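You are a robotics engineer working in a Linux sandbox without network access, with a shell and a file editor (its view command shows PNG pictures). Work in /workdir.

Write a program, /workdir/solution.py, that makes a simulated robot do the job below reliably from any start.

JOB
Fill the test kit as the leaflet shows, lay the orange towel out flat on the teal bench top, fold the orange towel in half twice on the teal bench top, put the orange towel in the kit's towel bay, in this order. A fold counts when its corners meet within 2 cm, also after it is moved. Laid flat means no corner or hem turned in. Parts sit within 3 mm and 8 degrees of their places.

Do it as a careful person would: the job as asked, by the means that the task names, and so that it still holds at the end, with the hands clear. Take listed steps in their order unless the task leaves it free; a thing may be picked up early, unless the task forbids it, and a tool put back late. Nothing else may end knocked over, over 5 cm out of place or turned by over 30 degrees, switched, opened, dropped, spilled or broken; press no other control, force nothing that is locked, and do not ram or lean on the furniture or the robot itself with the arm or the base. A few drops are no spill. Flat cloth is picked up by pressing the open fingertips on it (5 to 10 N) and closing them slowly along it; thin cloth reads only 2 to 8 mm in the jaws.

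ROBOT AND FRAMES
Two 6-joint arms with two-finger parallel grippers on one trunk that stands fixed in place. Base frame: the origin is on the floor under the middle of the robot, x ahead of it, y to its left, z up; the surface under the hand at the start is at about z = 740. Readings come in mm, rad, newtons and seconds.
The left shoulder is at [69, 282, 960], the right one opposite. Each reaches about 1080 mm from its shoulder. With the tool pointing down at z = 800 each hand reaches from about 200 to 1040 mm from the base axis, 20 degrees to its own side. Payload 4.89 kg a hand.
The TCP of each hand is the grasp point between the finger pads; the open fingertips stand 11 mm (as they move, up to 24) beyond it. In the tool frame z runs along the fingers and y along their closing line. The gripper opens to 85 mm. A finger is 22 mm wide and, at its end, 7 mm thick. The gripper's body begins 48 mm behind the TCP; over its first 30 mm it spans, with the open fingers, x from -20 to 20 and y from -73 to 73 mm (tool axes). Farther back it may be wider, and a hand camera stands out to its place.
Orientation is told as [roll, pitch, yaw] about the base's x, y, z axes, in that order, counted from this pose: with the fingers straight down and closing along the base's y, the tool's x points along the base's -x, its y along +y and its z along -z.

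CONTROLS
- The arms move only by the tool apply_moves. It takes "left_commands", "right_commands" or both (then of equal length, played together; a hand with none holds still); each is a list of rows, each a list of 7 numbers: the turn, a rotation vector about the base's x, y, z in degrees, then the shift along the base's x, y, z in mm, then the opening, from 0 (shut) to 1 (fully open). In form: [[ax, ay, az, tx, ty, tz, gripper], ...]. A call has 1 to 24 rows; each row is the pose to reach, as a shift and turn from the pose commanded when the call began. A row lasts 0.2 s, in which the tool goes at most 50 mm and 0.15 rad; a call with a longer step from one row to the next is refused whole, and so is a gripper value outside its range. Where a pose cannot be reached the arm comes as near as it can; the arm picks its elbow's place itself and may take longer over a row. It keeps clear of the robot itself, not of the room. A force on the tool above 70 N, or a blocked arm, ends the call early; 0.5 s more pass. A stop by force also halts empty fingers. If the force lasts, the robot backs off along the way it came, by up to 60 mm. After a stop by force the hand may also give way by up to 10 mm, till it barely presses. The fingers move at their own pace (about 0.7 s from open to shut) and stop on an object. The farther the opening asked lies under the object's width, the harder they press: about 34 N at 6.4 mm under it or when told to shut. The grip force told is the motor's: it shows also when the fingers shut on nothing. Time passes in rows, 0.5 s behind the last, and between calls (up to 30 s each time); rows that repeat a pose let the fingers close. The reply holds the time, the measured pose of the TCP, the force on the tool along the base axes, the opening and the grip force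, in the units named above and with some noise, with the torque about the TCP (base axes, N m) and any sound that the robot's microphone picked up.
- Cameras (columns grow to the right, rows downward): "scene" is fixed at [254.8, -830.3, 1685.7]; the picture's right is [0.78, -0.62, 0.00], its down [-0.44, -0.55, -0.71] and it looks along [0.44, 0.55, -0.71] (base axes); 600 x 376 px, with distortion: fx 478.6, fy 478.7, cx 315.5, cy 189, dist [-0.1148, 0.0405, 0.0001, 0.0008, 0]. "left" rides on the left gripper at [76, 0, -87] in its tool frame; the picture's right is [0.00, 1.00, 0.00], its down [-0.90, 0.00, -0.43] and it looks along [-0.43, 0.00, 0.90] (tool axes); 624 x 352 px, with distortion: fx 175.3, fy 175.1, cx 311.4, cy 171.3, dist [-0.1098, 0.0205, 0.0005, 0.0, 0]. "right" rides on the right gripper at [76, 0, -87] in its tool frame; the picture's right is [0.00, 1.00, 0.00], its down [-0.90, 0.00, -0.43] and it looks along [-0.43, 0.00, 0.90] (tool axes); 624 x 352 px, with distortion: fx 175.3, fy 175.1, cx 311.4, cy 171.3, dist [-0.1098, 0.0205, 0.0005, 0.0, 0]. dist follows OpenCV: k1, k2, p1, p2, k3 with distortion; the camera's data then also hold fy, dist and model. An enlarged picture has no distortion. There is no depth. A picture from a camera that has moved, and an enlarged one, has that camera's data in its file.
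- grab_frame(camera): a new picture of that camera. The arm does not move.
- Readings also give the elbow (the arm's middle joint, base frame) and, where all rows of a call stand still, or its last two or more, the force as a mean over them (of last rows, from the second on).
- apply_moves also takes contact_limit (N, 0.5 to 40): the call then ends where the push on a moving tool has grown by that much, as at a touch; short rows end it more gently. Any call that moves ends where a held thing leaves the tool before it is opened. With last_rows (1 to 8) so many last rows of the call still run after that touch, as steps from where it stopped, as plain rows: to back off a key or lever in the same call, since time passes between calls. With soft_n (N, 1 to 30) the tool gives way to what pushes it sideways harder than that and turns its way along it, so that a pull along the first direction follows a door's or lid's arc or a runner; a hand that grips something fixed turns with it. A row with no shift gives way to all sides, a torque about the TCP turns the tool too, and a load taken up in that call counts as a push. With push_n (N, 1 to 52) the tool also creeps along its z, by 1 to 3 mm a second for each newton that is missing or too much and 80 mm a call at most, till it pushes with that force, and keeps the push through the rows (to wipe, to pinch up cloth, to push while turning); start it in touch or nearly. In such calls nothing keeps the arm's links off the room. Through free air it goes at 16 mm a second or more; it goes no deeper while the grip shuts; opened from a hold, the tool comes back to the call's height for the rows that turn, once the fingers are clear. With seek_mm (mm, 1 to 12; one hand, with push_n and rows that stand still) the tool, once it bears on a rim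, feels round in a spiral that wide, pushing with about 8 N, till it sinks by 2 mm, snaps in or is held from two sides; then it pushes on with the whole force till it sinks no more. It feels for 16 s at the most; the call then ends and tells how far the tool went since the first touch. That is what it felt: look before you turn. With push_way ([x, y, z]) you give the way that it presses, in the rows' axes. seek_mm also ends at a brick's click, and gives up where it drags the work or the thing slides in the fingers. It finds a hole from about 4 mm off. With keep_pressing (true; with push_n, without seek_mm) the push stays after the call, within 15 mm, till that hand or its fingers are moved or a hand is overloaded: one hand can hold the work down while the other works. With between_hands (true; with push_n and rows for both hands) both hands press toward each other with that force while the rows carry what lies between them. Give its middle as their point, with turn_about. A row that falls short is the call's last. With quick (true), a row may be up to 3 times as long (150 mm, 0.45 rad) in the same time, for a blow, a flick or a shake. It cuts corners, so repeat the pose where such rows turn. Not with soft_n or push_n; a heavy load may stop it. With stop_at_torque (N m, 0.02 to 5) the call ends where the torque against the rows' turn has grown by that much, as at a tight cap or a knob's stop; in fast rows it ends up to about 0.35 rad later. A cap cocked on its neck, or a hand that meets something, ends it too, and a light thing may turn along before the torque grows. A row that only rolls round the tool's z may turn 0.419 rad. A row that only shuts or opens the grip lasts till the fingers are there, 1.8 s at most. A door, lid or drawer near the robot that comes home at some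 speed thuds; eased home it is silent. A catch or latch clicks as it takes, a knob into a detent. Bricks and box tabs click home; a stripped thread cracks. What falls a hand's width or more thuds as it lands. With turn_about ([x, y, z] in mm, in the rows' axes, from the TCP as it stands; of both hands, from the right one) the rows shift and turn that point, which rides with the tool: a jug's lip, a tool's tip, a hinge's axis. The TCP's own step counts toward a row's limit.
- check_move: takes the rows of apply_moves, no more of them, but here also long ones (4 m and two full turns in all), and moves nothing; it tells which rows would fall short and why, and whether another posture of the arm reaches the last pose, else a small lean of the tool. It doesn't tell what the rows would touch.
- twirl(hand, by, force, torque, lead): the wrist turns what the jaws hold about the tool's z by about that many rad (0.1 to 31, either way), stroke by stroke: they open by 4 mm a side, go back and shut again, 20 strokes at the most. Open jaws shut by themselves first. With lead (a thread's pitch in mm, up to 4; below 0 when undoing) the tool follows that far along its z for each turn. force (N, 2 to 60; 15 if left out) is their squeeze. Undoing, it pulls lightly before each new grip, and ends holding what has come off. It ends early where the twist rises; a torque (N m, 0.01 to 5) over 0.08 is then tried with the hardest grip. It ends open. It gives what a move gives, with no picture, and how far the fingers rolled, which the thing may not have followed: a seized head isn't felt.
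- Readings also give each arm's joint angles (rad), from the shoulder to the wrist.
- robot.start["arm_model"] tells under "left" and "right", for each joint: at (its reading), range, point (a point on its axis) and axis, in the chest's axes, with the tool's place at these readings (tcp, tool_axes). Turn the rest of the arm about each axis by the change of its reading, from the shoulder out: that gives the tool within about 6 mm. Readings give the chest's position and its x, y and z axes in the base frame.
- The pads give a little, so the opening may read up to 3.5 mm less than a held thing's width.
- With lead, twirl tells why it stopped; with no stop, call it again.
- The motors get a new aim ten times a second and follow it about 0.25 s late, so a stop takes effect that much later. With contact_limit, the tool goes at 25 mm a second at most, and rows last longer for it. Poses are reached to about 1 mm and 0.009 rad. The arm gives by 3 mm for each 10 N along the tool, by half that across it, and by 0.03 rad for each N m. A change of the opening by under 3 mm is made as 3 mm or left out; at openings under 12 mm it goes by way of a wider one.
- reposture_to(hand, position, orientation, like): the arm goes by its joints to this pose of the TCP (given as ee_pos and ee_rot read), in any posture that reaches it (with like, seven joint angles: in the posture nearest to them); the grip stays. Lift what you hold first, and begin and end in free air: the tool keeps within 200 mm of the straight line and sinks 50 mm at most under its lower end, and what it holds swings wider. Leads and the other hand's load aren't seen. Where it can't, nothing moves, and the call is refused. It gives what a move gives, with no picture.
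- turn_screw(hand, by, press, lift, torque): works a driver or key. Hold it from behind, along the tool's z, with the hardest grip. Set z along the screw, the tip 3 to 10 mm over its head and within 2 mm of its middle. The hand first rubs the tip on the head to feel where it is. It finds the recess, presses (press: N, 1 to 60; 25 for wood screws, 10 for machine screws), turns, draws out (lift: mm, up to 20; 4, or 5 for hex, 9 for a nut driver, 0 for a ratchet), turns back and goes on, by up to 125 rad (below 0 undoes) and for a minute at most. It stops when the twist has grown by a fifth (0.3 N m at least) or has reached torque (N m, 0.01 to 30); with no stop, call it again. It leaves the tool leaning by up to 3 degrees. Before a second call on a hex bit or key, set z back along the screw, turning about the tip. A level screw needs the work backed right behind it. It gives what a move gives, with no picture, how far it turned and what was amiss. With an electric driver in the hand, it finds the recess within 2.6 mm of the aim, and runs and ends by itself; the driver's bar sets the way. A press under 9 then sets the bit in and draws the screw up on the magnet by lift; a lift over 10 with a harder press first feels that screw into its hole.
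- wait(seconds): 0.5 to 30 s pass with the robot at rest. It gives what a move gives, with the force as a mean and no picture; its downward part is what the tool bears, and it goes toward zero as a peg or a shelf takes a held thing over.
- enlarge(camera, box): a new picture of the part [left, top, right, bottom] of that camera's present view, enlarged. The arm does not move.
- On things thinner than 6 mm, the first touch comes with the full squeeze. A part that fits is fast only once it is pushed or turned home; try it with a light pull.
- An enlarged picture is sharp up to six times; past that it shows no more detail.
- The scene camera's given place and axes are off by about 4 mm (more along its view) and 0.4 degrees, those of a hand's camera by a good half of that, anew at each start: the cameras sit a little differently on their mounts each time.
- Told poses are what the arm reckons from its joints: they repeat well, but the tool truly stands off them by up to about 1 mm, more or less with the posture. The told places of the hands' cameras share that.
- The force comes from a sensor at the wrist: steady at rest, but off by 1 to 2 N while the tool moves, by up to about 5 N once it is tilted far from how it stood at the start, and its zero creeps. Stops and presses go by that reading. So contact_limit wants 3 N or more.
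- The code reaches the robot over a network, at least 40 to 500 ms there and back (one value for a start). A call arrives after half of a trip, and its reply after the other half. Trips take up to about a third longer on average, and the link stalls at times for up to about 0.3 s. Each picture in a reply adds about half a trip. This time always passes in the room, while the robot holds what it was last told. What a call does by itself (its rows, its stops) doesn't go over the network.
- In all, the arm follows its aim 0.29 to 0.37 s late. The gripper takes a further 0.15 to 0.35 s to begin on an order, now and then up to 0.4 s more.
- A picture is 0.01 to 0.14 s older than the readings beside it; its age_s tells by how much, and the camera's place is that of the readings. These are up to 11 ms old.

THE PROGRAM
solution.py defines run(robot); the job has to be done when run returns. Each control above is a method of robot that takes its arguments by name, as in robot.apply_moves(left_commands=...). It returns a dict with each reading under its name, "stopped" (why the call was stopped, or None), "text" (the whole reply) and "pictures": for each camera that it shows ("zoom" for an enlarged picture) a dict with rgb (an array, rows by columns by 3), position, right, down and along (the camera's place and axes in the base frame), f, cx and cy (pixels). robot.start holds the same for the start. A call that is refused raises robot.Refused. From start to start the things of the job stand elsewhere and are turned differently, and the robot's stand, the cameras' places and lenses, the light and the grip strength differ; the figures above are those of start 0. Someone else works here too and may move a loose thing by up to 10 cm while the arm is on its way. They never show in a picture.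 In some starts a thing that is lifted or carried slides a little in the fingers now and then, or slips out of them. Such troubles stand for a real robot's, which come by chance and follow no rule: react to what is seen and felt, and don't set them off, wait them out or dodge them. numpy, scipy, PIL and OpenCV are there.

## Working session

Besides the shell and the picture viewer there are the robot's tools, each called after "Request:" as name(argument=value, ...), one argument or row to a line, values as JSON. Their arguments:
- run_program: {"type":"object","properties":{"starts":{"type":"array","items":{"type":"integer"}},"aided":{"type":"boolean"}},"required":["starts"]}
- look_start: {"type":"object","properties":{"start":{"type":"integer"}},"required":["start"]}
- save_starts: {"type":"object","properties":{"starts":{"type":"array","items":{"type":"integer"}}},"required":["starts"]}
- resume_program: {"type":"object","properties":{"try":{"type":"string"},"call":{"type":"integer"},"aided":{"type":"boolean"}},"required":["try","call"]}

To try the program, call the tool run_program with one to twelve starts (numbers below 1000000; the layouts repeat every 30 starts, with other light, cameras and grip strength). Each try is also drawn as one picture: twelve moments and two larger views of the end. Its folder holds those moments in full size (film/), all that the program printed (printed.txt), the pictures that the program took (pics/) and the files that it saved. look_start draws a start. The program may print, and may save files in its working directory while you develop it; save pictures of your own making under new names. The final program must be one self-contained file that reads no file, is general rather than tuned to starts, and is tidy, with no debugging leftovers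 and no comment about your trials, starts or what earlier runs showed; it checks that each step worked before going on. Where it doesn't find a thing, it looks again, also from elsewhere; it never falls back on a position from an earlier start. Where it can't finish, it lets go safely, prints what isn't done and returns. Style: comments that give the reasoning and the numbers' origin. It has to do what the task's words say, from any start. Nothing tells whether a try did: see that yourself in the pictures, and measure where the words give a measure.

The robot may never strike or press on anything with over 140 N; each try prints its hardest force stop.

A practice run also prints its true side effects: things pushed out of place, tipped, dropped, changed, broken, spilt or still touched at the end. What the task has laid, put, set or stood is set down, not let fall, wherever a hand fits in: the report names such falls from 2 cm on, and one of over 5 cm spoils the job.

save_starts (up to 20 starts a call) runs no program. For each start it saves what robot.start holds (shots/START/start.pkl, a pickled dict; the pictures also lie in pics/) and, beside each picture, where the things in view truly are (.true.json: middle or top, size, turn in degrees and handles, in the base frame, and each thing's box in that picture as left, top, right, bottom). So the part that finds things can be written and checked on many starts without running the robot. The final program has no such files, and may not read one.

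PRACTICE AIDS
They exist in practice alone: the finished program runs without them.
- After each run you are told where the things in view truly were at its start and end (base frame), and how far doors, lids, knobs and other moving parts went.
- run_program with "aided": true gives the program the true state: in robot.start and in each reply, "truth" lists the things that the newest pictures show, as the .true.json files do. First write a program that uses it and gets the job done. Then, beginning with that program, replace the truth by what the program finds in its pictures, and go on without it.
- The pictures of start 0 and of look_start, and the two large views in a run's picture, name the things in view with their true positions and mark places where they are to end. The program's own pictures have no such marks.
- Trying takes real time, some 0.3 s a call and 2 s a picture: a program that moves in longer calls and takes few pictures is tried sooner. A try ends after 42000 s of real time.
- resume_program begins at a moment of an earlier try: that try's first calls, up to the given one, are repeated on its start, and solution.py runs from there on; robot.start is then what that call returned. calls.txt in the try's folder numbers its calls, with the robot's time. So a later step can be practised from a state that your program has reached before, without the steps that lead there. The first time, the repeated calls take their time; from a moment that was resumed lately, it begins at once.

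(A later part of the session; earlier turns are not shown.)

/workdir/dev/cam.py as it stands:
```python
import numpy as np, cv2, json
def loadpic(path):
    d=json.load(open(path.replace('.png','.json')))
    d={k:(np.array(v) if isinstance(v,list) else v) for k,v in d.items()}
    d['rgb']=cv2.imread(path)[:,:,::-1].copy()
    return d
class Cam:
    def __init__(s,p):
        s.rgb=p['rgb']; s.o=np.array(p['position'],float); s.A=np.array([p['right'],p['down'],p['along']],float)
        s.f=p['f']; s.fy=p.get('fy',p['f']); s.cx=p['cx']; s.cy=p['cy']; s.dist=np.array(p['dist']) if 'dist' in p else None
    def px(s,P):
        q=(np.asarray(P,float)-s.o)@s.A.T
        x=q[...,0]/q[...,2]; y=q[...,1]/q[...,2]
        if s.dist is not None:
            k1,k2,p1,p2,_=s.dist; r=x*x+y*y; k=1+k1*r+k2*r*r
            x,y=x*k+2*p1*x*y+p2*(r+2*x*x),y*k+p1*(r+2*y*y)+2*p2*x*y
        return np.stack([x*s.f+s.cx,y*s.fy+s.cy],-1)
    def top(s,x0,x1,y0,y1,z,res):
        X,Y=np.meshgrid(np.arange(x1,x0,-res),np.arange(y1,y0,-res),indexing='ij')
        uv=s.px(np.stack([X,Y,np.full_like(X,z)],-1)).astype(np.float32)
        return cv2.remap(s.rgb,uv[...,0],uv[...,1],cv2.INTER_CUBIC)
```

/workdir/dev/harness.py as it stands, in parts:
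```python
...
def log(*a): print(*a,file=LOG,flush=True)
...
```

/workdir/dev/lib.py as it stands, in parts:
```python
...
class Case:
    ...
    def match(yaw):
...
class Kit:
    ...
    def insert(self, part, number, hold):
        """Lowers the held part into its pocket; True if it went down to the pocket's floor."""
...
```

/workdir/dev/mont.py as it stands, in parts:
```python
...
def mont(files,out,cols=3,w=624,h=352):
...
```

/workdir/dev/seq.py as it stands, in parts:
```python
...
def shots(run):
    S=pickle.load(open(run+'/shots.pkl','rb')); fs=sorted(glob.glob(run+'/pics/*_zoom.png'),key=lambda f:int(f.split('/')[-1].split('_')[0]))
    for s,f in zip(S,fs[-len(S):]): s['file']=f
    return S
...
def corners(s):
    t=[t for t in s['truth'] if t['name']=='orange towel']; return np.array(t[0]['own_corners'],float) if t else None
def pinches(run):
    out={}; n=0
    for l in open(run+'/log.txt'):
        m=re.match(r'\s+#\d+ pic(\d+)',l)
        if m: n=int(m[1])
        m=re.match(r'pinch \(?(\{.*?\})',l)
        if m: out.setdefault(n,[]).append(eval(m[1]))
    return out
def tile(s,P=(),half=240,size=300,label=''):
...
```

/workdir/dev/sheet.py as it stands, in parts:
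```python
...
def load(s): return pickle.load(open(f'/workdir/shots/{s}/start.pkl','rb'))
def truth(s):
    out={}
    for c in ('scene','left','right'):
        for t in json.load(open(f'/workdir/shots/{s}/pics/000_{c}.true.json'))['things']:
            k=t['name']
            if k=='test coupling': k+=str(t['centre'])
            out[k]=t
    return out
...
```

```bash
cd /workdir
cat > dev/t6.py <<'EOF'
import sys; sys.path.insert(0,'/workdir/dev')
from seq import *
ims=[]
for run,idx in (('runs/013_start13',(19,20,21,22)),('runs/013_start20',(16,17,18,19))):
    S=shots(run)
    for i in idx:
        ims.append(cv2.imread(S[i]['file']))
    print([t for t in S[idx[-1]]['truth'] if 'adapter' in t['name']])
mont(ims,'/workdir/out/a.png',2,624,370)
import json,collections
print(collections.Counter(tuple(t['top'][:2]) for s in range(30) for t in json.load(open(glob.glob(f'shots/{s}/pics/*scene.true.json')[0])) if 'bench' in t['name']) if 0 else '')
EOF
python3 dev/t6.py; cat dev/sheet.py | head -20; cat dev/mont.py
```

```text
[{'name': 'small test adapter', 'centre': [465.0, -61.0, 756.0], 'size': [22.0, 19.0, 32.0], 'yaw': -81.0, 'tilt': 0, 'foot_top_z': [740.0, 772.0]}, {'name': 'medium test adapter', 'centre': [405.0, -91.0, 751.0], 'size': [27.0, 23.0, 32.0], 'yaw': -117.0, 'tilt': 97, 'foot_top_z': [738.0, 765.0]}, {'name': 'large test adapter', 'centre': [373.0, -478.0, 768.0], 'size': [32.0, 28.0, 32.0], 'yaw': -151.0, 'tilt': 0, 'foot_top_z': [752.0, 784.0]}]
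[{'name': 'small test adapter', 'centre': [441.0, -38.0, 756.0], 'size': [22.0, 19.0, 32.0], 'yaw': 174.0, 'tilt': 0, 'foot_top_z': [740.0, 772.0]}, {'name': 'medium test adapter', 'centre': [511.0, -113.0, 756.0], 'size': [27.0, 23.0, 32.0], 'yaw': 41.0, 'tilt': 0, 'foot_top_z': [740.0, 772.0]}, {'name': 'large test adapter', 'centre': [579.0, 40.0, 753.0], 'size': [32.0, 28.0, 32.0], 'yaw': 108.0, 'tilt': 99, 'foot_top_z': [737.0, 770.0]}]

import pickle, json, numpy as np, cv2, sys
from PIL import Image
def load(s): return pickle.load(open(f'/workdir/shots/{s}/start.pkl','rb'))
def truth(s):
    out={}
    for c in ('scene','left','right'):
        for t in json.load(open(f'/workdir/shots/{s}/pics/000_{c}.true.json'))['things']:
            k=t['name']
            if k=='test coupling': k+=str(t['centre'])
            out[k]=t
    return out
if __name__=='__main__':
    for g in range(3):
        ims=[]
        for s in range(g*10,g*10+10):
            im=load(s)['pictures']['scene']['rgb'].copy()
            cv2.putText(im,str(s),(5,25),0,0.8,(255,255,0),2)
            ims.append(cv2.resize(im,(600,376)))
        ims+= [np.zeros_like(ims[0])]*2
        Image.fromarray(np.vstack([np.hstack(ims[i*3:i*3+3]) for i in range(4)])).save(f'/workdir/out/sheet{g}.png')
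import sys, glob, numpy as np, cv2, os
def mont(files,out,cols=3,w=624,h=352):
    ims=[]
    for f in files:
        im=cv2.imread(f) if isinstance(f,str) else f
        s=min(w/im.shape[1],h/im.shape[0]); im=cv2.resize(im,None,fx=s,fy=s,interpolation=cv2.INTER_AREA)
        c=np.zeros((h,w,3),np.uint8); c[:im.shape[0],:im.shape[1]]=im[:h,:w]
        if isinstance(f,str): cv2.putText(c,os.path.basename(f)[:-4],(4,16),0,0.5,(0,255,255),1)
        ims.append(c)
    while len(ims)%cols: ims.append(np.zeros_like(ims[0]))
    cv2.imwrite(out,np.vstack([np.hstack(ims[i:i+cols]) for i in range(0,len(ims),cols)]))
if __name__=='__main__':
    mont(sys.argv[2:],'/workdir/out/a.png',int(sys.argv[1]))
```

View /workdir/out/a.png

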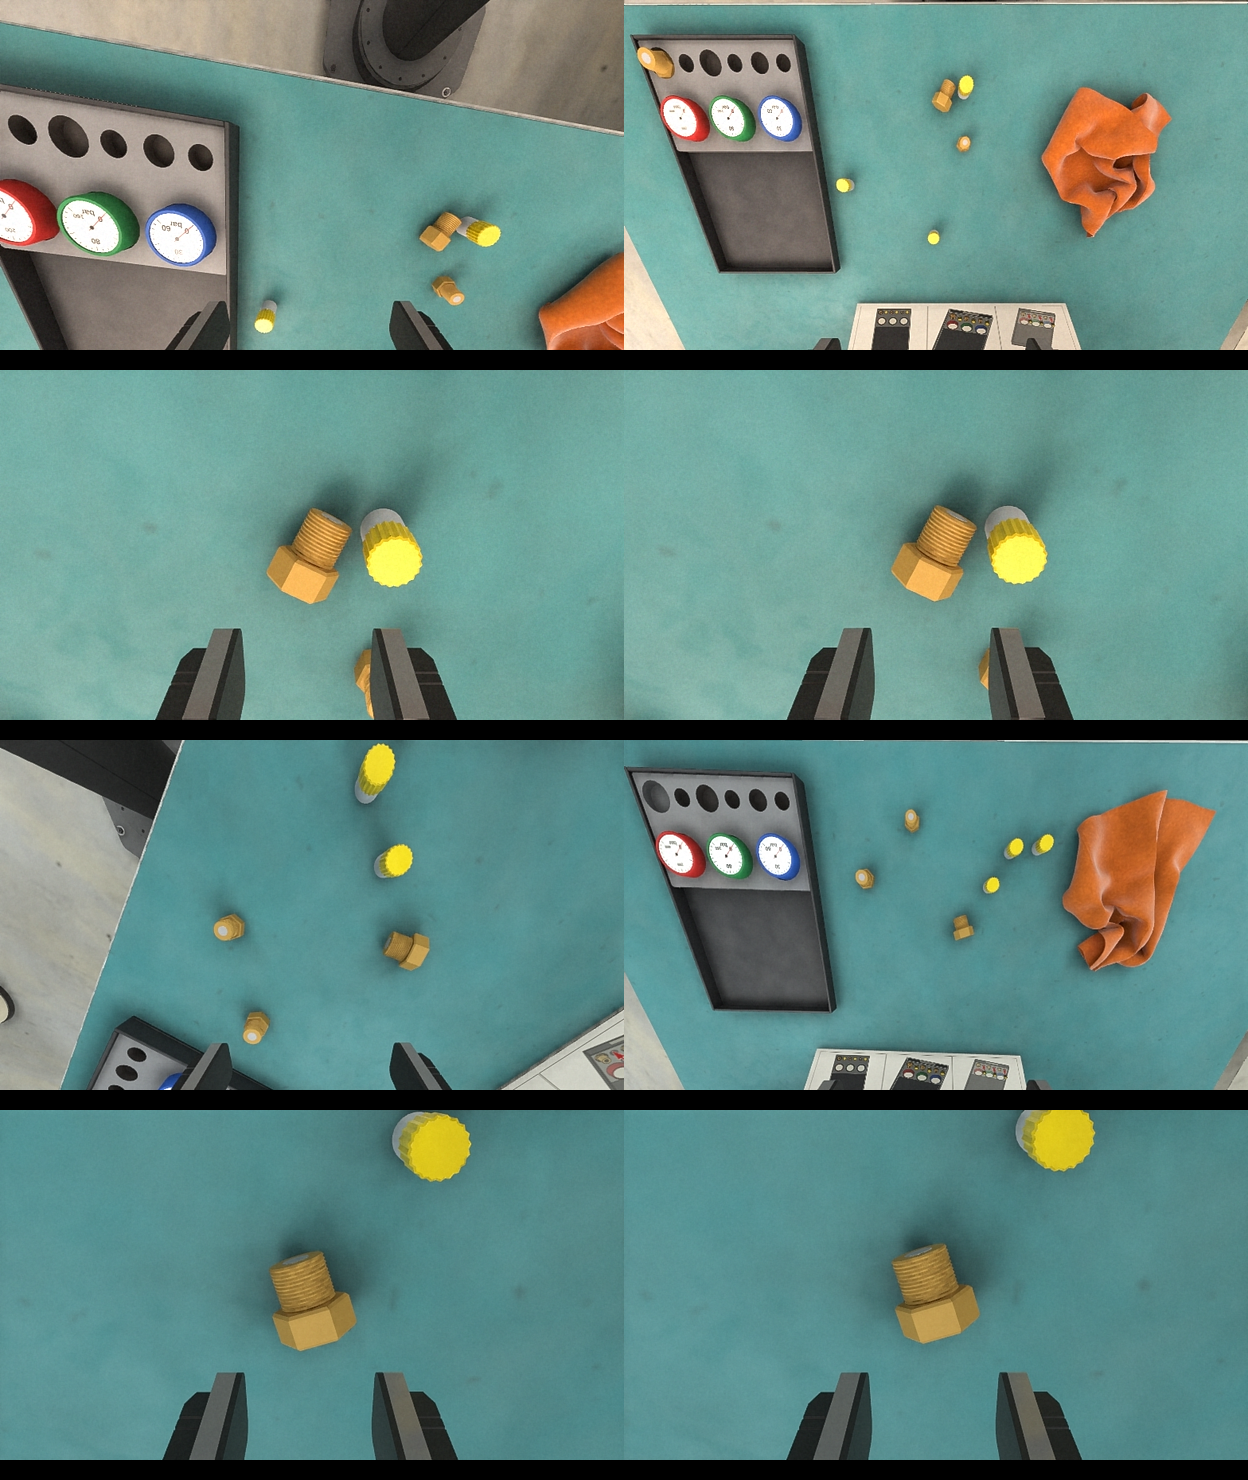

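```bash
cd /workdir && cat runs/01[23]_*/log.txt | grep -E "^(insert|is_seated|take|pinch|aim_at_pocket) ->" | sed -E 's/take -> [0-9.]+/take ok/' | sort | uniq -c; grep -c seek_mm runs/01[23]_*/log.txt | tr '\n' ' '; echo; grep -h -B4 -A4 "seek_mm" runs/013_start14/log.txt | cut -c1-220 | head -40; python3 - <<'EOF'
import sys; sys.path.insert(0,'dev')
from sheet import *
import collections
c=collections.defaultdict(list)
for s in range(30):
    t=truth(s); b=t['teal bench top']; l=t.get('test kit leaflet'); w=t['orange towel']
    c[tuple(b.get('top',b.get('centre'))[:2])].append(s)
print(dict(c))
EOF
```

```text
      3 aim_at_pocket -> False
    205 aim_at_pocket -> True
      2 insert -> False
    203 insert -> True
      2 is_seated -> False
    203 is_seated -> True
     34 pinch -> False
     80 pinch -> True
    208 take ok
runs/012_start0/log.txt:0 runs/012_start1/log.txt:0 runs/012_start10/log.txt:2 runs/012_start11/log.txt:0 runs/012_start2/log.txt:0 runs/012_start3/log.txt:1 runs/012_start4/log.txt:1 runs/012_start5/log.txt:0 runs/012_start6/log.txt:1 runs/012_start7/log.txt:0 runs/012_start8/log.txt:3 runs/012_start9/log.txt:0 runs/013_start12/log.txt:1 runs/013_start13/log.txt:0 runs/013_start14/log.txt:6 runs/013_start15/log.txt:1 runs/013_start16/log.txt:1 runs/013_start17/log.txt:2 runs/013_start18/log.txt:2 runs/013_start19/log.txt:0 runs/013_start20/log.txt:2 runs/013_start21/log.txt:1 runs/013_start22/log.txt:0 runs/013_start23/log.txt:0 
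aim_at_pocket -> True
insert ('red', [709.9, -17.3], np.float64(240.0)) 0 37.25 
  #27 t39.4 r138 n3 R[536.1, -364.0, 808.9] F[-0.2, -0.7, -0.2] w51.4  
  #28 t41.1 r146 n6 contact_limit=4 R[536.6, -363.6, 799.8] F[0.5, -0.3, -1.4] w51.4 stopped in row 5 (right hand): the force on the tool changed by as much as was asked; the commanded pose now l 
  #29 t45.6 r167 n3 push_n=6 seek_mm=4 R[536.2, -362.6, 789.7] F[0.5, 0.5, 0.8] w51.4 stopped in row 3 (right hand): it sank and bears again, or is held from two sides; the commanded pose is now t 
insert -> True
  #30 t47.1 r175 n1 R[536.2, -362.6, 789.7] F[0.2, 0.3, 0.3] w58.8  
  #31 t48.4 r179 n2 R[536.0, -362.6, 851.9] F[0.5, 0.4, -0.3] w58.8  
is_seated red 0 
--
aim_at_pocket -> True
insert ('blue', [616.6, -20.5], np.float64(270.0)) 2 37.25 
  #52 t86.7 r337 n3 R[535.1, -227.1, 808.5] F[0.1, 0.2, -1.4] w51.4  
  #53 t88.4 r348 n6 contact_limit=4 R[535.9, -227.0, 798.4] F[1.0, -0.1, -1.3] w51.4 stopped in row 5 (right hand): the force on the tool changed by as much as was asked; the commanded pose now l 
  #54 t91.4 r367 n3 push_n=6 seek_mm=4 R[535.8, -227.2, 789.4] F[0.3, -1.1, 0.9] w51.4 stopped in row 3 (right hand): it sank and bears again, or is held from two sides; the commanded pose is now t 
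insert -> True
  #55 t92.9 r374 n1 R[535.8, -227.1, 789.4] F[0.0, -0.8, 0.7] w59.5  
  #56 t94.2 r380 n2 R[535.8, -227.1, 851.9] F[-0.3, -1.0, -0.5] w59.5  
is_seated blue 2 
--
aim_at_pocket -> True
insert ('large', [528.0, -43.4], 14) 3 42.91 
  #65 t106.5 r433 n2 R[470.2, -379.2, 814.0] F[0.3, -0.7, -0.5] w22.4  
  #66 t108.1 r443 n6 contact_limit=4 R[470.7, -378.7, 805.0] F[0.2, 3.5, -1.4] w22.4 stopped in row 5 (right hand): the force on the tool changed by as much as was asked; the commanded pose now l 
  #67 t111.8 r466 n3 push_n=6 seek_mm=4 R[470.6, -378.4, 795.1] F[0.9, -0.3, 0.8] w22.4 stopped in row 3 (right hand): it sank and bears again, or is held from two sides; the commanded pose is now t 
insert -> True
  #68 t113.3 r473 n1 R[470.6, -378.5, 795.1] F[0.7, -0.1, 0.0] w29.0  
  #69 t114.6 r477 n2 R[469.9, -378.5, 851.5] F[0.1, -0.5, -0.3] w29.0  
is_seated large 3 
--
aim_at_pocket -> True
insert ('medium', [538.0, -102.5], 52) 4 43.08 
  #78 t126.9 r525 n2 R[470.3, -311.6, 813.8] F[0.6, 0.4, -0.5] w18.5  
  #79 t128.5 r535 n6 contact_limit=4 R[470.7, -311.9, 805.7] F[0.4, -0.5, -1.3] w18.5 stopped in row 5 (right hand): the force on the tool changed by as much as was asked; the commanded pose now l 
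  #80 t147.2 r667 n3 push_n=6 seek_mm=4 R[468.3, -310.8, 794.9] F[-2.7, -5.9, 6.1] w18.5  
insert -> True
  #81 t149.1 r676 n1 R[468.4, -310.8, 795.0] F[0.1, -0.2, -0.1] w25.5  
  #82 t150.4 r680 n2 R[468.6, -309.1, 849.3] F[0.7, 0.5, 0.0] w25.5  
is_seated medium 4 
--
{(700.0, -20.0): [0, 2, 19], (650.0, 30.0): [1], (750.0, -120.0): [3, 15], (600.0, -20.0): [4], (750.0, 30.0): [5, 14, 17, 21], (650.0, -20.0): [6, 25], (700.0, 30.0): [7, 20, 22], (750.0, -20.0): [8, 10, 28], (750.0, -70.0): [9, 23, 26, 29], (600.0, -70.0): [11], (700.0, -120.0): [12, 27], (650.0, -70.0): [13, 18, 24], (700.0, -70.0): [16]}
```

```bash
cd /workdir && python3 - <<'EOF'
import re,glob
for f in sorted(glob.glob('runs/013_*/log.txt')):
    L=open(f).read().splitlines(); out=[]; cur=None; ctx=''
    for l in L:
        if re.match(r'(spread|drag|first_fold|second_fold|stow) [^-]',l): ctx=l.split()[0]
        if l.startswith('pinch ') and not l.startswith('pinch ->'):
            cur=[ctx,re.findall(r'\{[^{}]*\}',l)[-1].replace("'",'').replace('left','L').replace('right','R')]
        elif cur is not None and 'push_n=8' in l: cur.append(re.findall(r' w([\d.]+)',l)); cur.append(l.split()[1])
        elif l.startswith('pinch ->'): out.append(' '.join(map(str,cur))+' '+l[9:]); cur=None
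    print(f.split('/')[1]); print('\n'.join('   '+o.replace("'",'') for o in out if 'w' in o or '[' in o))
EOF
```

```text
013_start12
   drag {L: 46.0} [5.6] t242.3 True
   spread {L: 64.0, R: 46.0} [12.1, 5.3] t278.3 True
   drag {L: 46.0} [6.0] t328.5 True
   spread {L: 46.0, R: 64.0} [5.6, 13.3] t362.9 True
013_start13

013_start14
   drag {L: 64.0} [8.0] t279.3 True
   spread {L: 64.0, R: 64.0} [2.8, 6.3] t312.8 True
   drag {L: 64.0} [6.3] t343.3 True
   spread {L: 64.0, R: 64.0} [6.6, 3.1] t375.5 True
013_start15
   spread {L: 46.0, R: 64.0} [2.7, 3.1] t217.8 True
   drag {R: 64.0} [6.3] t264.2 True
   spread {L: 64.0, R: 46.0} [4.4, 0.0] t290.1 [1.7] t298.4 True
   spread {L: 46.0, R: 46.0} [2.3, 2.3] t336.1 True
   first_fold {L: 46.0, R: 46.0} [2.3, 2.3] t397.1 True
   second_fold {R: 78.0} [7.1] t428.1 True
   stow {R: 78.0} [8.0] t457.9 True
013_start16
   drag {L: 54.0} [2.4] t229.4 True
   spread {L: 54.0, R: 64.0} [2.4, 6.4] t267.0 True
   drag {R: 54.0} [6.7] t321.8 True
   spread {L: 64.0, R: 54.0} [11.5, 2.4] t354.4 True
013_start17
   drag {L: 64.0} [3.6] t231.8 True
   spread {L: 64.0, R: 64.0} [10.0, 4.0] t259.9 True
   spread {L: 64.0, R: 64.0} [9.6, 6.4] t307.1 True
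   drag {L: 64.0} [8.8] t350.8 True
013_start18
   drag {L: 64.0} [10.0] t241.4 True
   spread {L: 46.0, R: 64.0} [4.0, 7.2] t276.2 True
   spread {L: 46.0, R: 46.0} [2.4, 2.0] t322.8 True
   first_fold {L: 62.0, R: 62.0} [2.4, 2.4] t378.1 True
   second_fold {R: 78.0} [6.0] t409.9 True
   stow {R: 56.0} [6.4] t438.6 True
013_start19
   drag {L: 54.0} [2.5] t181.0 True
   spread {L: 64.0, R: 54.0} [12.4, 5.9] t213.6 True
   drag {R: 54.0} [7.8] t254.7 True
   spread {L: 64.0, R: 64.0} [4.3, 5.6] t281.8 True
013_start20

013_start21
   drag {L: 46.0} [2.3] t206.0 True
   spread {L: 64.0, R: 64.0} [2.3, 3.1] t235.5 True
   drag {L: 64.0} [7.5] t275.2 True
   spread {L: 46.0, R: 46.0} [2.3, 7.5] t305.4 True
013_start22
   spread {L: 64.0, R: 64.0} [14.0, 13.3] t208.2 True
   spread {L: 54.0, R: 54.0} [2.3, 0.0] t244.4 [12.3] t254.8 True
   spread {L: 54.0, R: 54.0} [2.3, 4.4] t303.1 True
   first_fold {L: 78.0, R: 78.0} [10.4, 2.3] t359.2 True
   second_fold {R: 78.0} [6.8] t392.1 True
   stow {R: 78.0} [8.8] t417.7 True
013_start23
   drag {L: 64.0} [13.3] t215.0 True
   spread {L: 64.0, R: 64.0} [2.7, 5.3] t244.2 True
   spread {L: 64.0, R: 64.0} [2.4, 2.7] t288.6 True
```

```bash
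cd /workdir && cat > dev/t7.py <<'EOF'
import sys; sys.path.insert(0,'/workdir/dev')
from seq import *
ims=[]
for run in ('runs/013_start15','runs/013_start18','runs/013_start22'):
    S=shots(run)
    k=[i for i,s in enumerate(S) if s['tag']=='close'][0]
    obs=[i for i,s in enumerate(S) if s['tag']=='observe' and i<k]
    ims.append(tile(S[obs[-2]],[],half=200,size=520,label=run))
    ims.append(cv2.imread(S[k]['file']))
    hang=[i for i,s in enumerate(S) if s['tag']=='peek down' and i<obs[-2]]
    ims.append(cv2.imread(S[hang[-1]]['file']))
mont(ims,'/workdir/out/a.png',3,600,520)
EOF
python3 dev/t7.py
```

```text
(no output)
```

View /workdir/out/a.png

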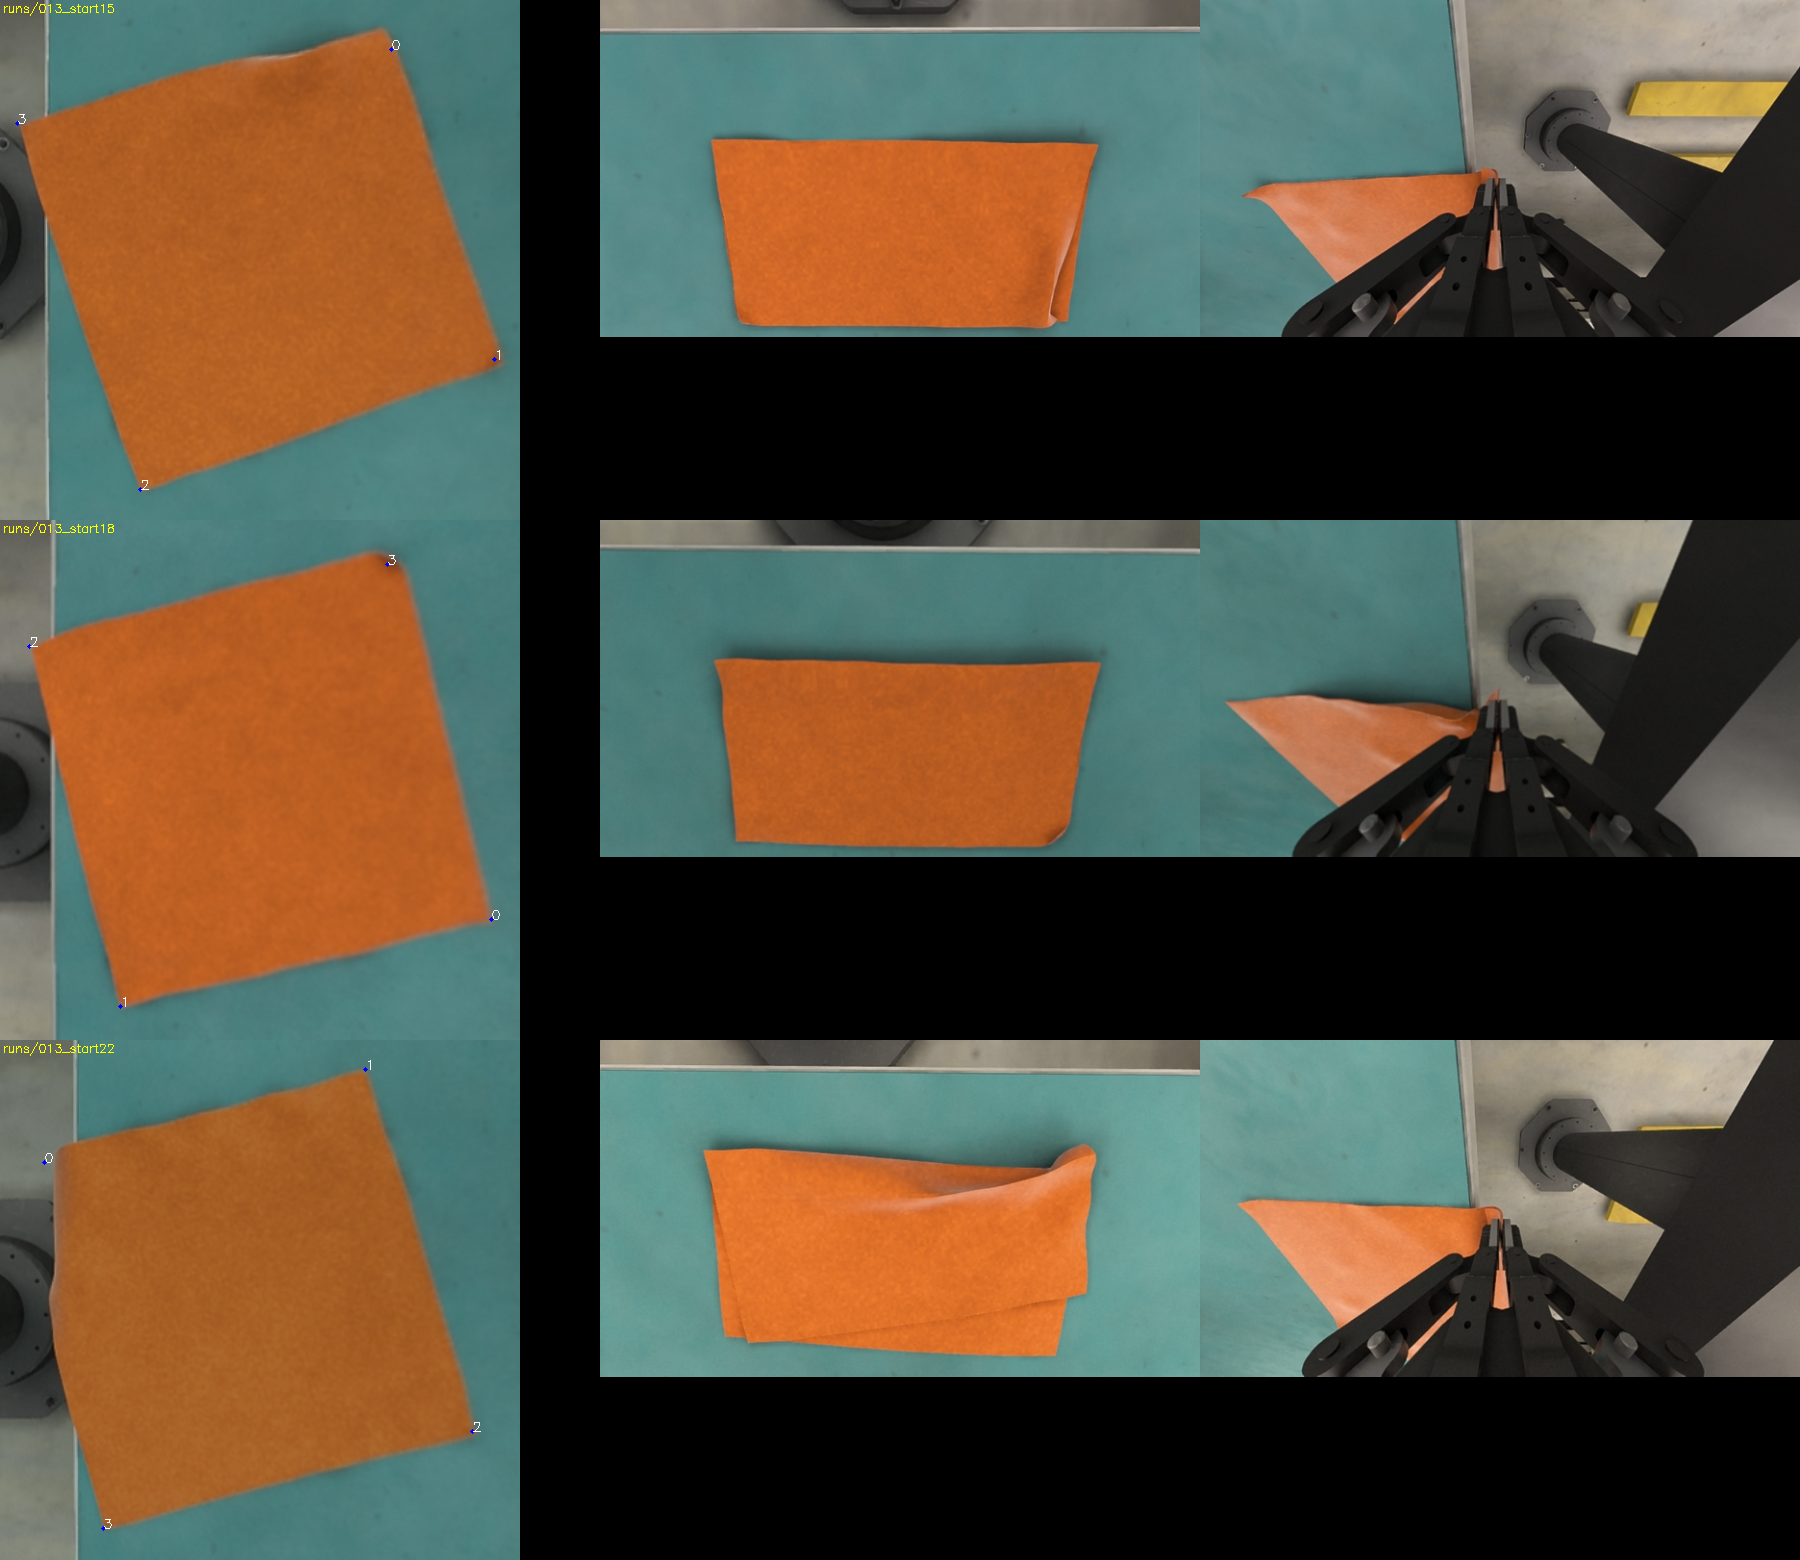

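```bash
cd /workdir && for s in 18 15; do echo == $s; grep -E "pic[0-9]+ |^(pinch|spread|drag|pull_in|first_fold|second_fold|stow) [^-]|push_n=8" runs/013_start$s/log.txt | awk '/^(spread|drag)/{f=1} f' | grep -vE "^(spread|drag) \(" | cut -c1-170 | head -42; done; cat > dev/t8.py <<'EOF'
import sys; sys.path.insert(0,'/workdir/dev')
from seq import *
ims=[]
for run in ('runs/013_start18','runs/013_start15'):
    S=shots(run); P=pinches(run)
    k=[i for i,s in enumerate(S) if s['tag']=='close'][0]
    obs=[i for i,s in enumerate(S) if s['tag']=='observe' and i<k]
    obs=obs[:5]+[k]
    for i,j in zip(obs,obs[1:]): ims.append(tile(S[i],sum([P.get(k,[]) for k in range(i,j)],[]),half=200,size=380,label=f'{run} {i}'))
mont(ims,'/workdir/out/a.png',5,380,380)
EOF
python3 dev/t8.py
```

```text
== 18
pinch ({'left': [607.5, 163.0], 'right': [421.5, 139.0]}, {'left': 3.47, 'right': 3.47}, {'left': 64.0, 'right': 64.0}) 
  #125 pic32 right [[574, 196, 741], [628, 152, 747], [436, 155, 741], [508, 251, 775]] open 0.31 top 815.0
drag Shape Tip 
pinch ({'left': [605.3, 156.4]}, {'left': -103.68}, {'left': 64.0}) 
  #128 t241.4 r976 n11 push_n=8 L[606.0, 156.0, 768.3] F[-1.8, -0.3, 7.7] w10.0  
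  #136 pic33 right [[546, -1, 742], [486, -169, 775], [566, 42, 743], [464, 131, 741]] open 0.5 top 789.0
pinch ({'left': [596.7, 29.0], 'right': [506.2, -144.0]}, {'left': -127.26, 'right': 53.17}, {'left': 46.0, 'right': 64.0}) 
  #139 t276.2 r1374 n11 push_n=8 L[597.0, 28.4, 766.6] F[-0.3, -0.1, 8.4] w4.0 R[506.5, -143.2, 766.1] F[-1.0, 1.8, 7.7] w7.2  
  #143 pic34 right [[660, -74, 849], [655, -96, 1068], [637, 125, 1017], [653, 114, 799]] open 0.14 top 1068.0
  #145 pic35 left [[439, -121, 748], [365, -95, 842], [348, 122, 792], [547, 101, 754]] open 0.45 top 842.0
  #147 pic36 right [[437, -126, 749], [356, -95, 783], [334, 125, 743], [543, 100, 754]] open 0.48 top 783.0
  #151 pic37 right [[442, -126, 745], [341, -123, 752], [298, 115, 741], [543, 103, 754]] open 0.52 top 783.0
pull_in Shape 
  #156 pic38 right [[521, -128, 741], [353, -114, 753], [315, 108, 741], [595, 120, 754]] open 0.64 top 779.0
pinch ({'left': [355.8, 103.9], 'right': [390.6, -109.1]}, {'left': -72.5, 'right': 84.17}, {'left': 46.0, 'right': 46.0}) 
  #159 t322.8 r1887 n8 push_n=8 L[355.1, 103.4, 765.7] F[0.0, -0.9, 6.8] w2.4 R[390.6, -108.3, 764.9] F[-6.2, -2.1, 30.7] w2.0  
  #163 pic39 right [[658, -61, 774], [640, -100, 1014], [635, 166, 1026], [672, 159, 838]] open 0.15 top 1054.0
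  #165 pic40 left [[581, -72, 741], [352, -98, 790], [347, 164, 803], [475, 170, 754]] open 0.6 top 827.0
  #167 pic41 right [[531, -86, 741], [278, -94, 730], [264, 165, 745], [457, 186, 754]] open 0.74 top 776.0
  #171 pic42 right [[535, -79, 741], [293, -128, 693], [287, 137, 636], [464, 197, 755]] open 0.77 top 755.0
pull_in Shape 
  #176 pic43 right [[611, -79, 741], [324, -137, 741], [275, 141, 715], [540, 196, 755]] open 0.99 top 755.0
pull_in Shape 
  #181 pic44 right [[641, -77, 741], [356, -144, 741], [286, 133, 741], [561, 196, 755]] open 1.0 top 755.0
first_fold Shape 
pinch ({'left': [428.5, 152.3], 'right': [493.9, -95.0]}, {'left': -75.19, 'right': 104.81}, {'left': 62.0, 'right': 62.0}) 2.0 
  #184 t378.1 r2340 n10 push_n=8 L[428.2, 152.8, 766.1] F[0.1, -0.5, 1.8] w2.4 R[494.1, -94.9, 765.3] F[0.6, 0.9, 6.7] w2.4  
  #187 pic45 right [[660, -111, 766], [658, -104, 768], [652, 185, 767], [673, 170, 776]] open 0.11 top 912.0
  #189 pic46 right [[519, -112, 744], [513, -108, 742], [512, 183, 741], [509, 174, 756]] open 0.49 top 767.0
  #193 pic47 right [[519, -111, 744], [513, -107, 743], [512, 183, 741], [510, 174, 756]] open 0.52 top 756.0
  #194 pic48 right [[519, -111, 744], [513, -107, 743], [512, 183, 741], [510, 174, 756]] open 0.52 top 756.0
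second_fold Shape 
pinch ({'right': [420.4, 36.9]}, {'right': 0.43}, {'right': 78.0}) 5.0 
  #197 t409.9 r2732 n13 push_n=8 R[421.2, 37.0, 765.8] F[0.4, -1.6, 7.3] w6.0  
  #200 pic49 right [[479, 153, 750], [470, 161, 757], [442, 170, 741], [485, 195, 766]] open 0.12 top 906.0
  #202 pic50 right [[499, -8, 741], [478, 10, 741], [461, 44, 746], [504, 9, 754]] open 0.29 top 774.0
  #206 pic51 right [[500, -7, 741], [481, 12, 741], [465, 46, 746], [506, 7, 754]] open 0.32 top 771.0
  #207 pic52 right [[500, -7, 741], [481, 12, 741], [465, 46, 746], [506, 7, 754]] open 0.32 top 771.0
stow Shape 
pinch ({'right': [447.9, -120.4]}, {'right': 7.35}, {'right': 56.0}) 10.0 
  #210 t438.6 r3098 n10 push_n=8 R[448.4, -119.9, 767.2] F[-0.5, -1.4, 6.8] w6.4  
  #213 pic53 right [[518, -107, 766], [467, -57, 741], [477, -21, 747], [473, -58, 777]] open 0.15 top 912.0
== 15
pinch ({'left': [472.4, 169.5], 'right': [668.4, 112.5]}, {'left': -22.73, 'right': -12.35}, {'left': 46.0, 'right': 64.0}) 
  #124 t217.8 r989 n11 push_n=8 L[472.4, 169.0, 766.6] F[-0.1, 0.9, 7.6] w2.7 R[668.8, 113.2, 767.1] F[-0.2, 0.6, 8.2] w3.1  
  #128 pic32 right [[733, -135, 885], [750, -159, 1053], [735, 105, 967], [811, 107, 913]] open 0.17 top 1067.0
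  #130 pic33 left [[516, -134, 741], [460, -156, 828], [449, 105, 741], [532, 79, 741]] open 0.29 top 843.0
  #132 pic34 right [[506, -141, 741], [450, -157, 770], [472, 104, 741], [531, 73, 744]] open 0.32 top 784.0
  #136 pic35 right [[506, -135, 741], [441, -139, 787], [463, 110, 741], [534, 77, 741]] open 0.36 top 791.0
pull_in Shape 
  #141 pic36 right [[700, -135, 741], [636, -137, 787], [642, 111, 741], [740, 58, 741]] open 0.38 top 791.0
drag Shape Tip 
pinch ({'right': [701.6, -119.4]}, {'right': 21.55}, {'right': 64.0}) 
  #144 t264.2 r1505 n11 push_n=8 R[701.9, -118.9, 766.2] F[0.6, -0.1, 7.7] w6.3  
  #151 pic37 right [[584, 185, 766], [664, -29, 743], [588, -96, 741], [657, -84, 741]] open 0.42 top 772.0
pinch ({'left': [584.5, 152.7], 'right': [618.3, -70.7]}, {'left': -76.35, 'right': 94.42}, {'left': 64.0, 'right': 46.0}) 
  #154 t290.1 r1778 n11 push_n=8 L[584.6, 152.3, 764.3] F[-2.5, 1.4, 7.7] w4.4 R[618.9, -70.0, 767.0] F[-1.3, -1.3, 8.7] w0.0  
  #158 t298.4 r1917 n10 push_n=8 R[618.8, -70.6, 767.9] F[-1.0, 0.0, 6.6] w1.7  
  #162 pic38 right [[752, 131, 1059], [772, -49, 975], [758, -143, 844], [724, 127, 822]] open 0.11 top 1067.0
  #164 pic39 left [[462, 129, 835], [479, -50, 748], [575, -158, 741], [579, 132, 741]] open 0.46 top 842.0
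  #166 pic40 right [[452, 129, 775], [475, -55, 742], [564, -167, 741], [577, 126, 741]] open 0.49 top 783.0
  #170 pic41 right [[456, 149, 766], [475, -42, 742], [556, -163, 741], [577, 126, 741]] open 0.51 top 773.0
pinch ({'left': [540.7, 103.7], 'right': [522.4, -139.0]}, {'left': -80.55, 'right': 75.81}, {'left': 46.0, 'right': 46.0}) 
  #173 t336.1 r2330 n8 push_n=8 L[541.2, 103.7, 765.8] F[-0.4, 1.4, 7.8] w2.3 R[523.1, -138.8, 766.1] F[1.4, -1.1, 6.8] w2.3  
  #177 pic42 right [[732, 130, 799], [733, -130, 796], [762, -147, 1015], [754, 147, 1011]] open 0.09 top 1047.0
  #179 pic43 left [[634, 113, 741], [653, -125, 753], [471, -144, 789], [465, 146, 786]] open 0.65 top 822.0
  #181 pic44 right [[592, 122, 741], [596, -125, 753], [391, -145, 736], [393, 146, 739]] open 0.75 top 766.0
  #185 pic45 right [[591, 123, 741], [596, -125, 753], [395, -142, 649], [385, 149, 647]] open 0.69 top 758.0
pull_in Shape 
  #190 pic46 right [[645, 120, 741], [718, -119, 753], [448, -214, 741], [373, 68, 709]] open 0.98 top 758.0
pull_in Shape 
  #195 pic47 right [[669, 121, 741], [748, -118, 753], [476, -218, 741], [381, 64, 737]] open 1.0 top 758.0
first_fold Shape 
pinch ({'left': [528.2, 84.8], 'right': [610.3, -154.2]}, {'left': -71.05, 'right': 108.95}, {'left': 46.0, 'right': 46.0}) 2.0 
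  #198 t397.1 r2909 n8 push_n=8 L[528.5, 84.9, 765.8] F[-0.1, 1.9, 7.7] w2.3 R[611.3, -154.2, 766.0] F[0.8, -0.7, 8.0] w2.3  
  #201 pic48 right [[739, 134, 776], [751, -139, 776], [734, -144, 773], [735, 153, 773]] open 0.08 top 919.0
  #203 pic49 right [[616, 143, 743], [615, -138, 755], [617, -144, 741], [618, 153, 741]] open 0.49 top 767.0
  #207 pic50 right [[616, 143, 743], [615, -138, 755], [617, -144, 741], [618, 153, 741]] open 0.51 top 761.0
  #208 pic51 right [[616, 143, 743], [615, -138, 755], [617, -144, 741], [618, 153, 741]] open 0.51 top 761.0
second_fold Shape 
pinch ({'right': [545.1, 4.5]}, {'right': 0.11}, {'right': 78.0}) 5.0 
  #211 t428.1 r3325 n13 push_n=8 R[545.0, 4.4, 766.3] F[0.7, -1.5, 6.9] w7.1  
  #214 pic52 right [[622, 85, 785], [564, 73, 776], [613, 83, 765], [612, 86, 762]] open 0.11 top 913.0
  #216 pic53 right [[641, -71, 741], [596, -71, 741], [634, -52, 741], [633, -47, 742]] open 0.24 top 780.0
  #220 pic54 right [[642, -68, 742], [596, -70, 741], [636, -49, 741], [636, -44, 742]] open 0.25 top 778.0
```

View /workdir/out/a.png

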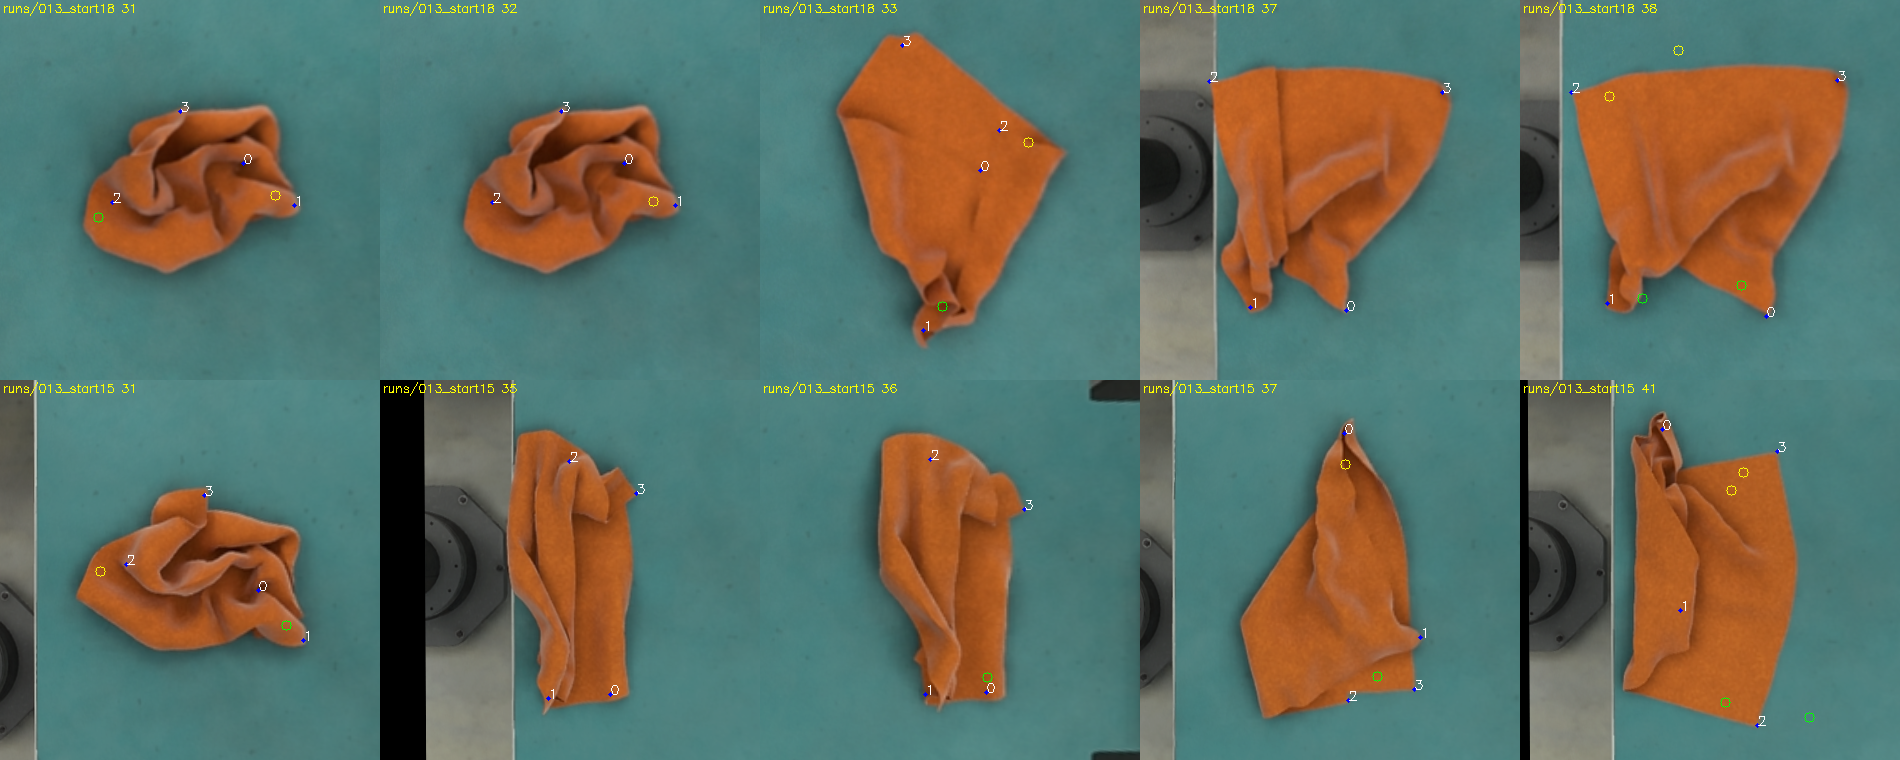

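```bash
cd /workdir && python3 - <<'EOF'
import sys; sys.path.insert(0,'dev')
from seq import *
import os
for run in sorted(glob.glob('runs/01[0-3]_*')):
    if not os.path.exists(run+'/shots.pkl'): continue
    S=pickle.load(open(run+'/shots.pkl','rb')); out=[]; last=None
    for s in S:
        C=corners(s)
        if C is None or s.get('tag','observe') not in('observe',''): continue
        if last is not None and np.abs(C-last).max()<3: continue
        last=C; out.append(''.join('.' if z<744 else 'E' if 752<=z<=756 else 'o' for z in C[:,2]))
    print(run[5:],' '.join(out))
EOF
```

```text
010_start11 .o.o
010_start12 ...o ...o .o.o
010_start13 .o..
010_start15 .o.o .... .o.. oEo. o...
010_start16 .o..
010_start18 .o.o E.o. ..o. ..o. ..o.
010_start23 ...o
010_start24 .E.o .... .... ....
010_start26 .o.. .o.. .o.. o... .oo.
010_start27 .E.. .o.. ....
010_start3 .o..
010_start9 .o.E .oo. .... .... ....
011_start18 E.o.
012_start0 .o.. .o.. .... .o.. .o.. .o..
012_start1 .... .E.. .o.. .o.. .... .o..
012_start10 .o.o ...o ...o o..o o..o ...o
012_start11 .o.o .... .... .... .... ....
012_start2 .o.o oE.. oooE oooo ...o o..E
012_start3 .o.. Eo.. oE.. E... oo.. o...
012_start4 .E.. .o.. .o.. .E.. .... ....
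012_start5 .... .... .... ...o .... ....
012_start6 .o.o ...o ..o. ..o. ..o. ..E.
012_start7 .E.E .o.. .... ..E. ..E. ooE.
012_start8 ...o o..o o..o ...o ...E ...o
012_start9 .o.E .o.. oo.. .o.. oo..
013_start12 ...o .o.. o... o... oE.. .o.. .o..
013_start13 .o..
013_start14 .o.o .... ..o. oooo EoEE
013_start15 .o.o .o.. .o.. o... o... .E.. .E.. .E.. .E.. .... oooo
013_start16 .o.. .o.. .... .... .o.. .... .o.. .o..
013_start17 .E.o o.oo oo.. oo.. oE.. oE.. oo..
013_start18 .o.o .o.. oE.E .E.E ...E ...E ...E o..E ..oE o..o
013_start19 .o.. o... .o.. .... o.o. ....
013_start20 .o..
013_start21 ...o .E.o o... o... o... o... E...
013_start22 .E.o .o.. .... ..E. ..o. ..o. ..o. ..o. .o.. oooo
013_start23 ...o ...o ..o. ..o. ....
```

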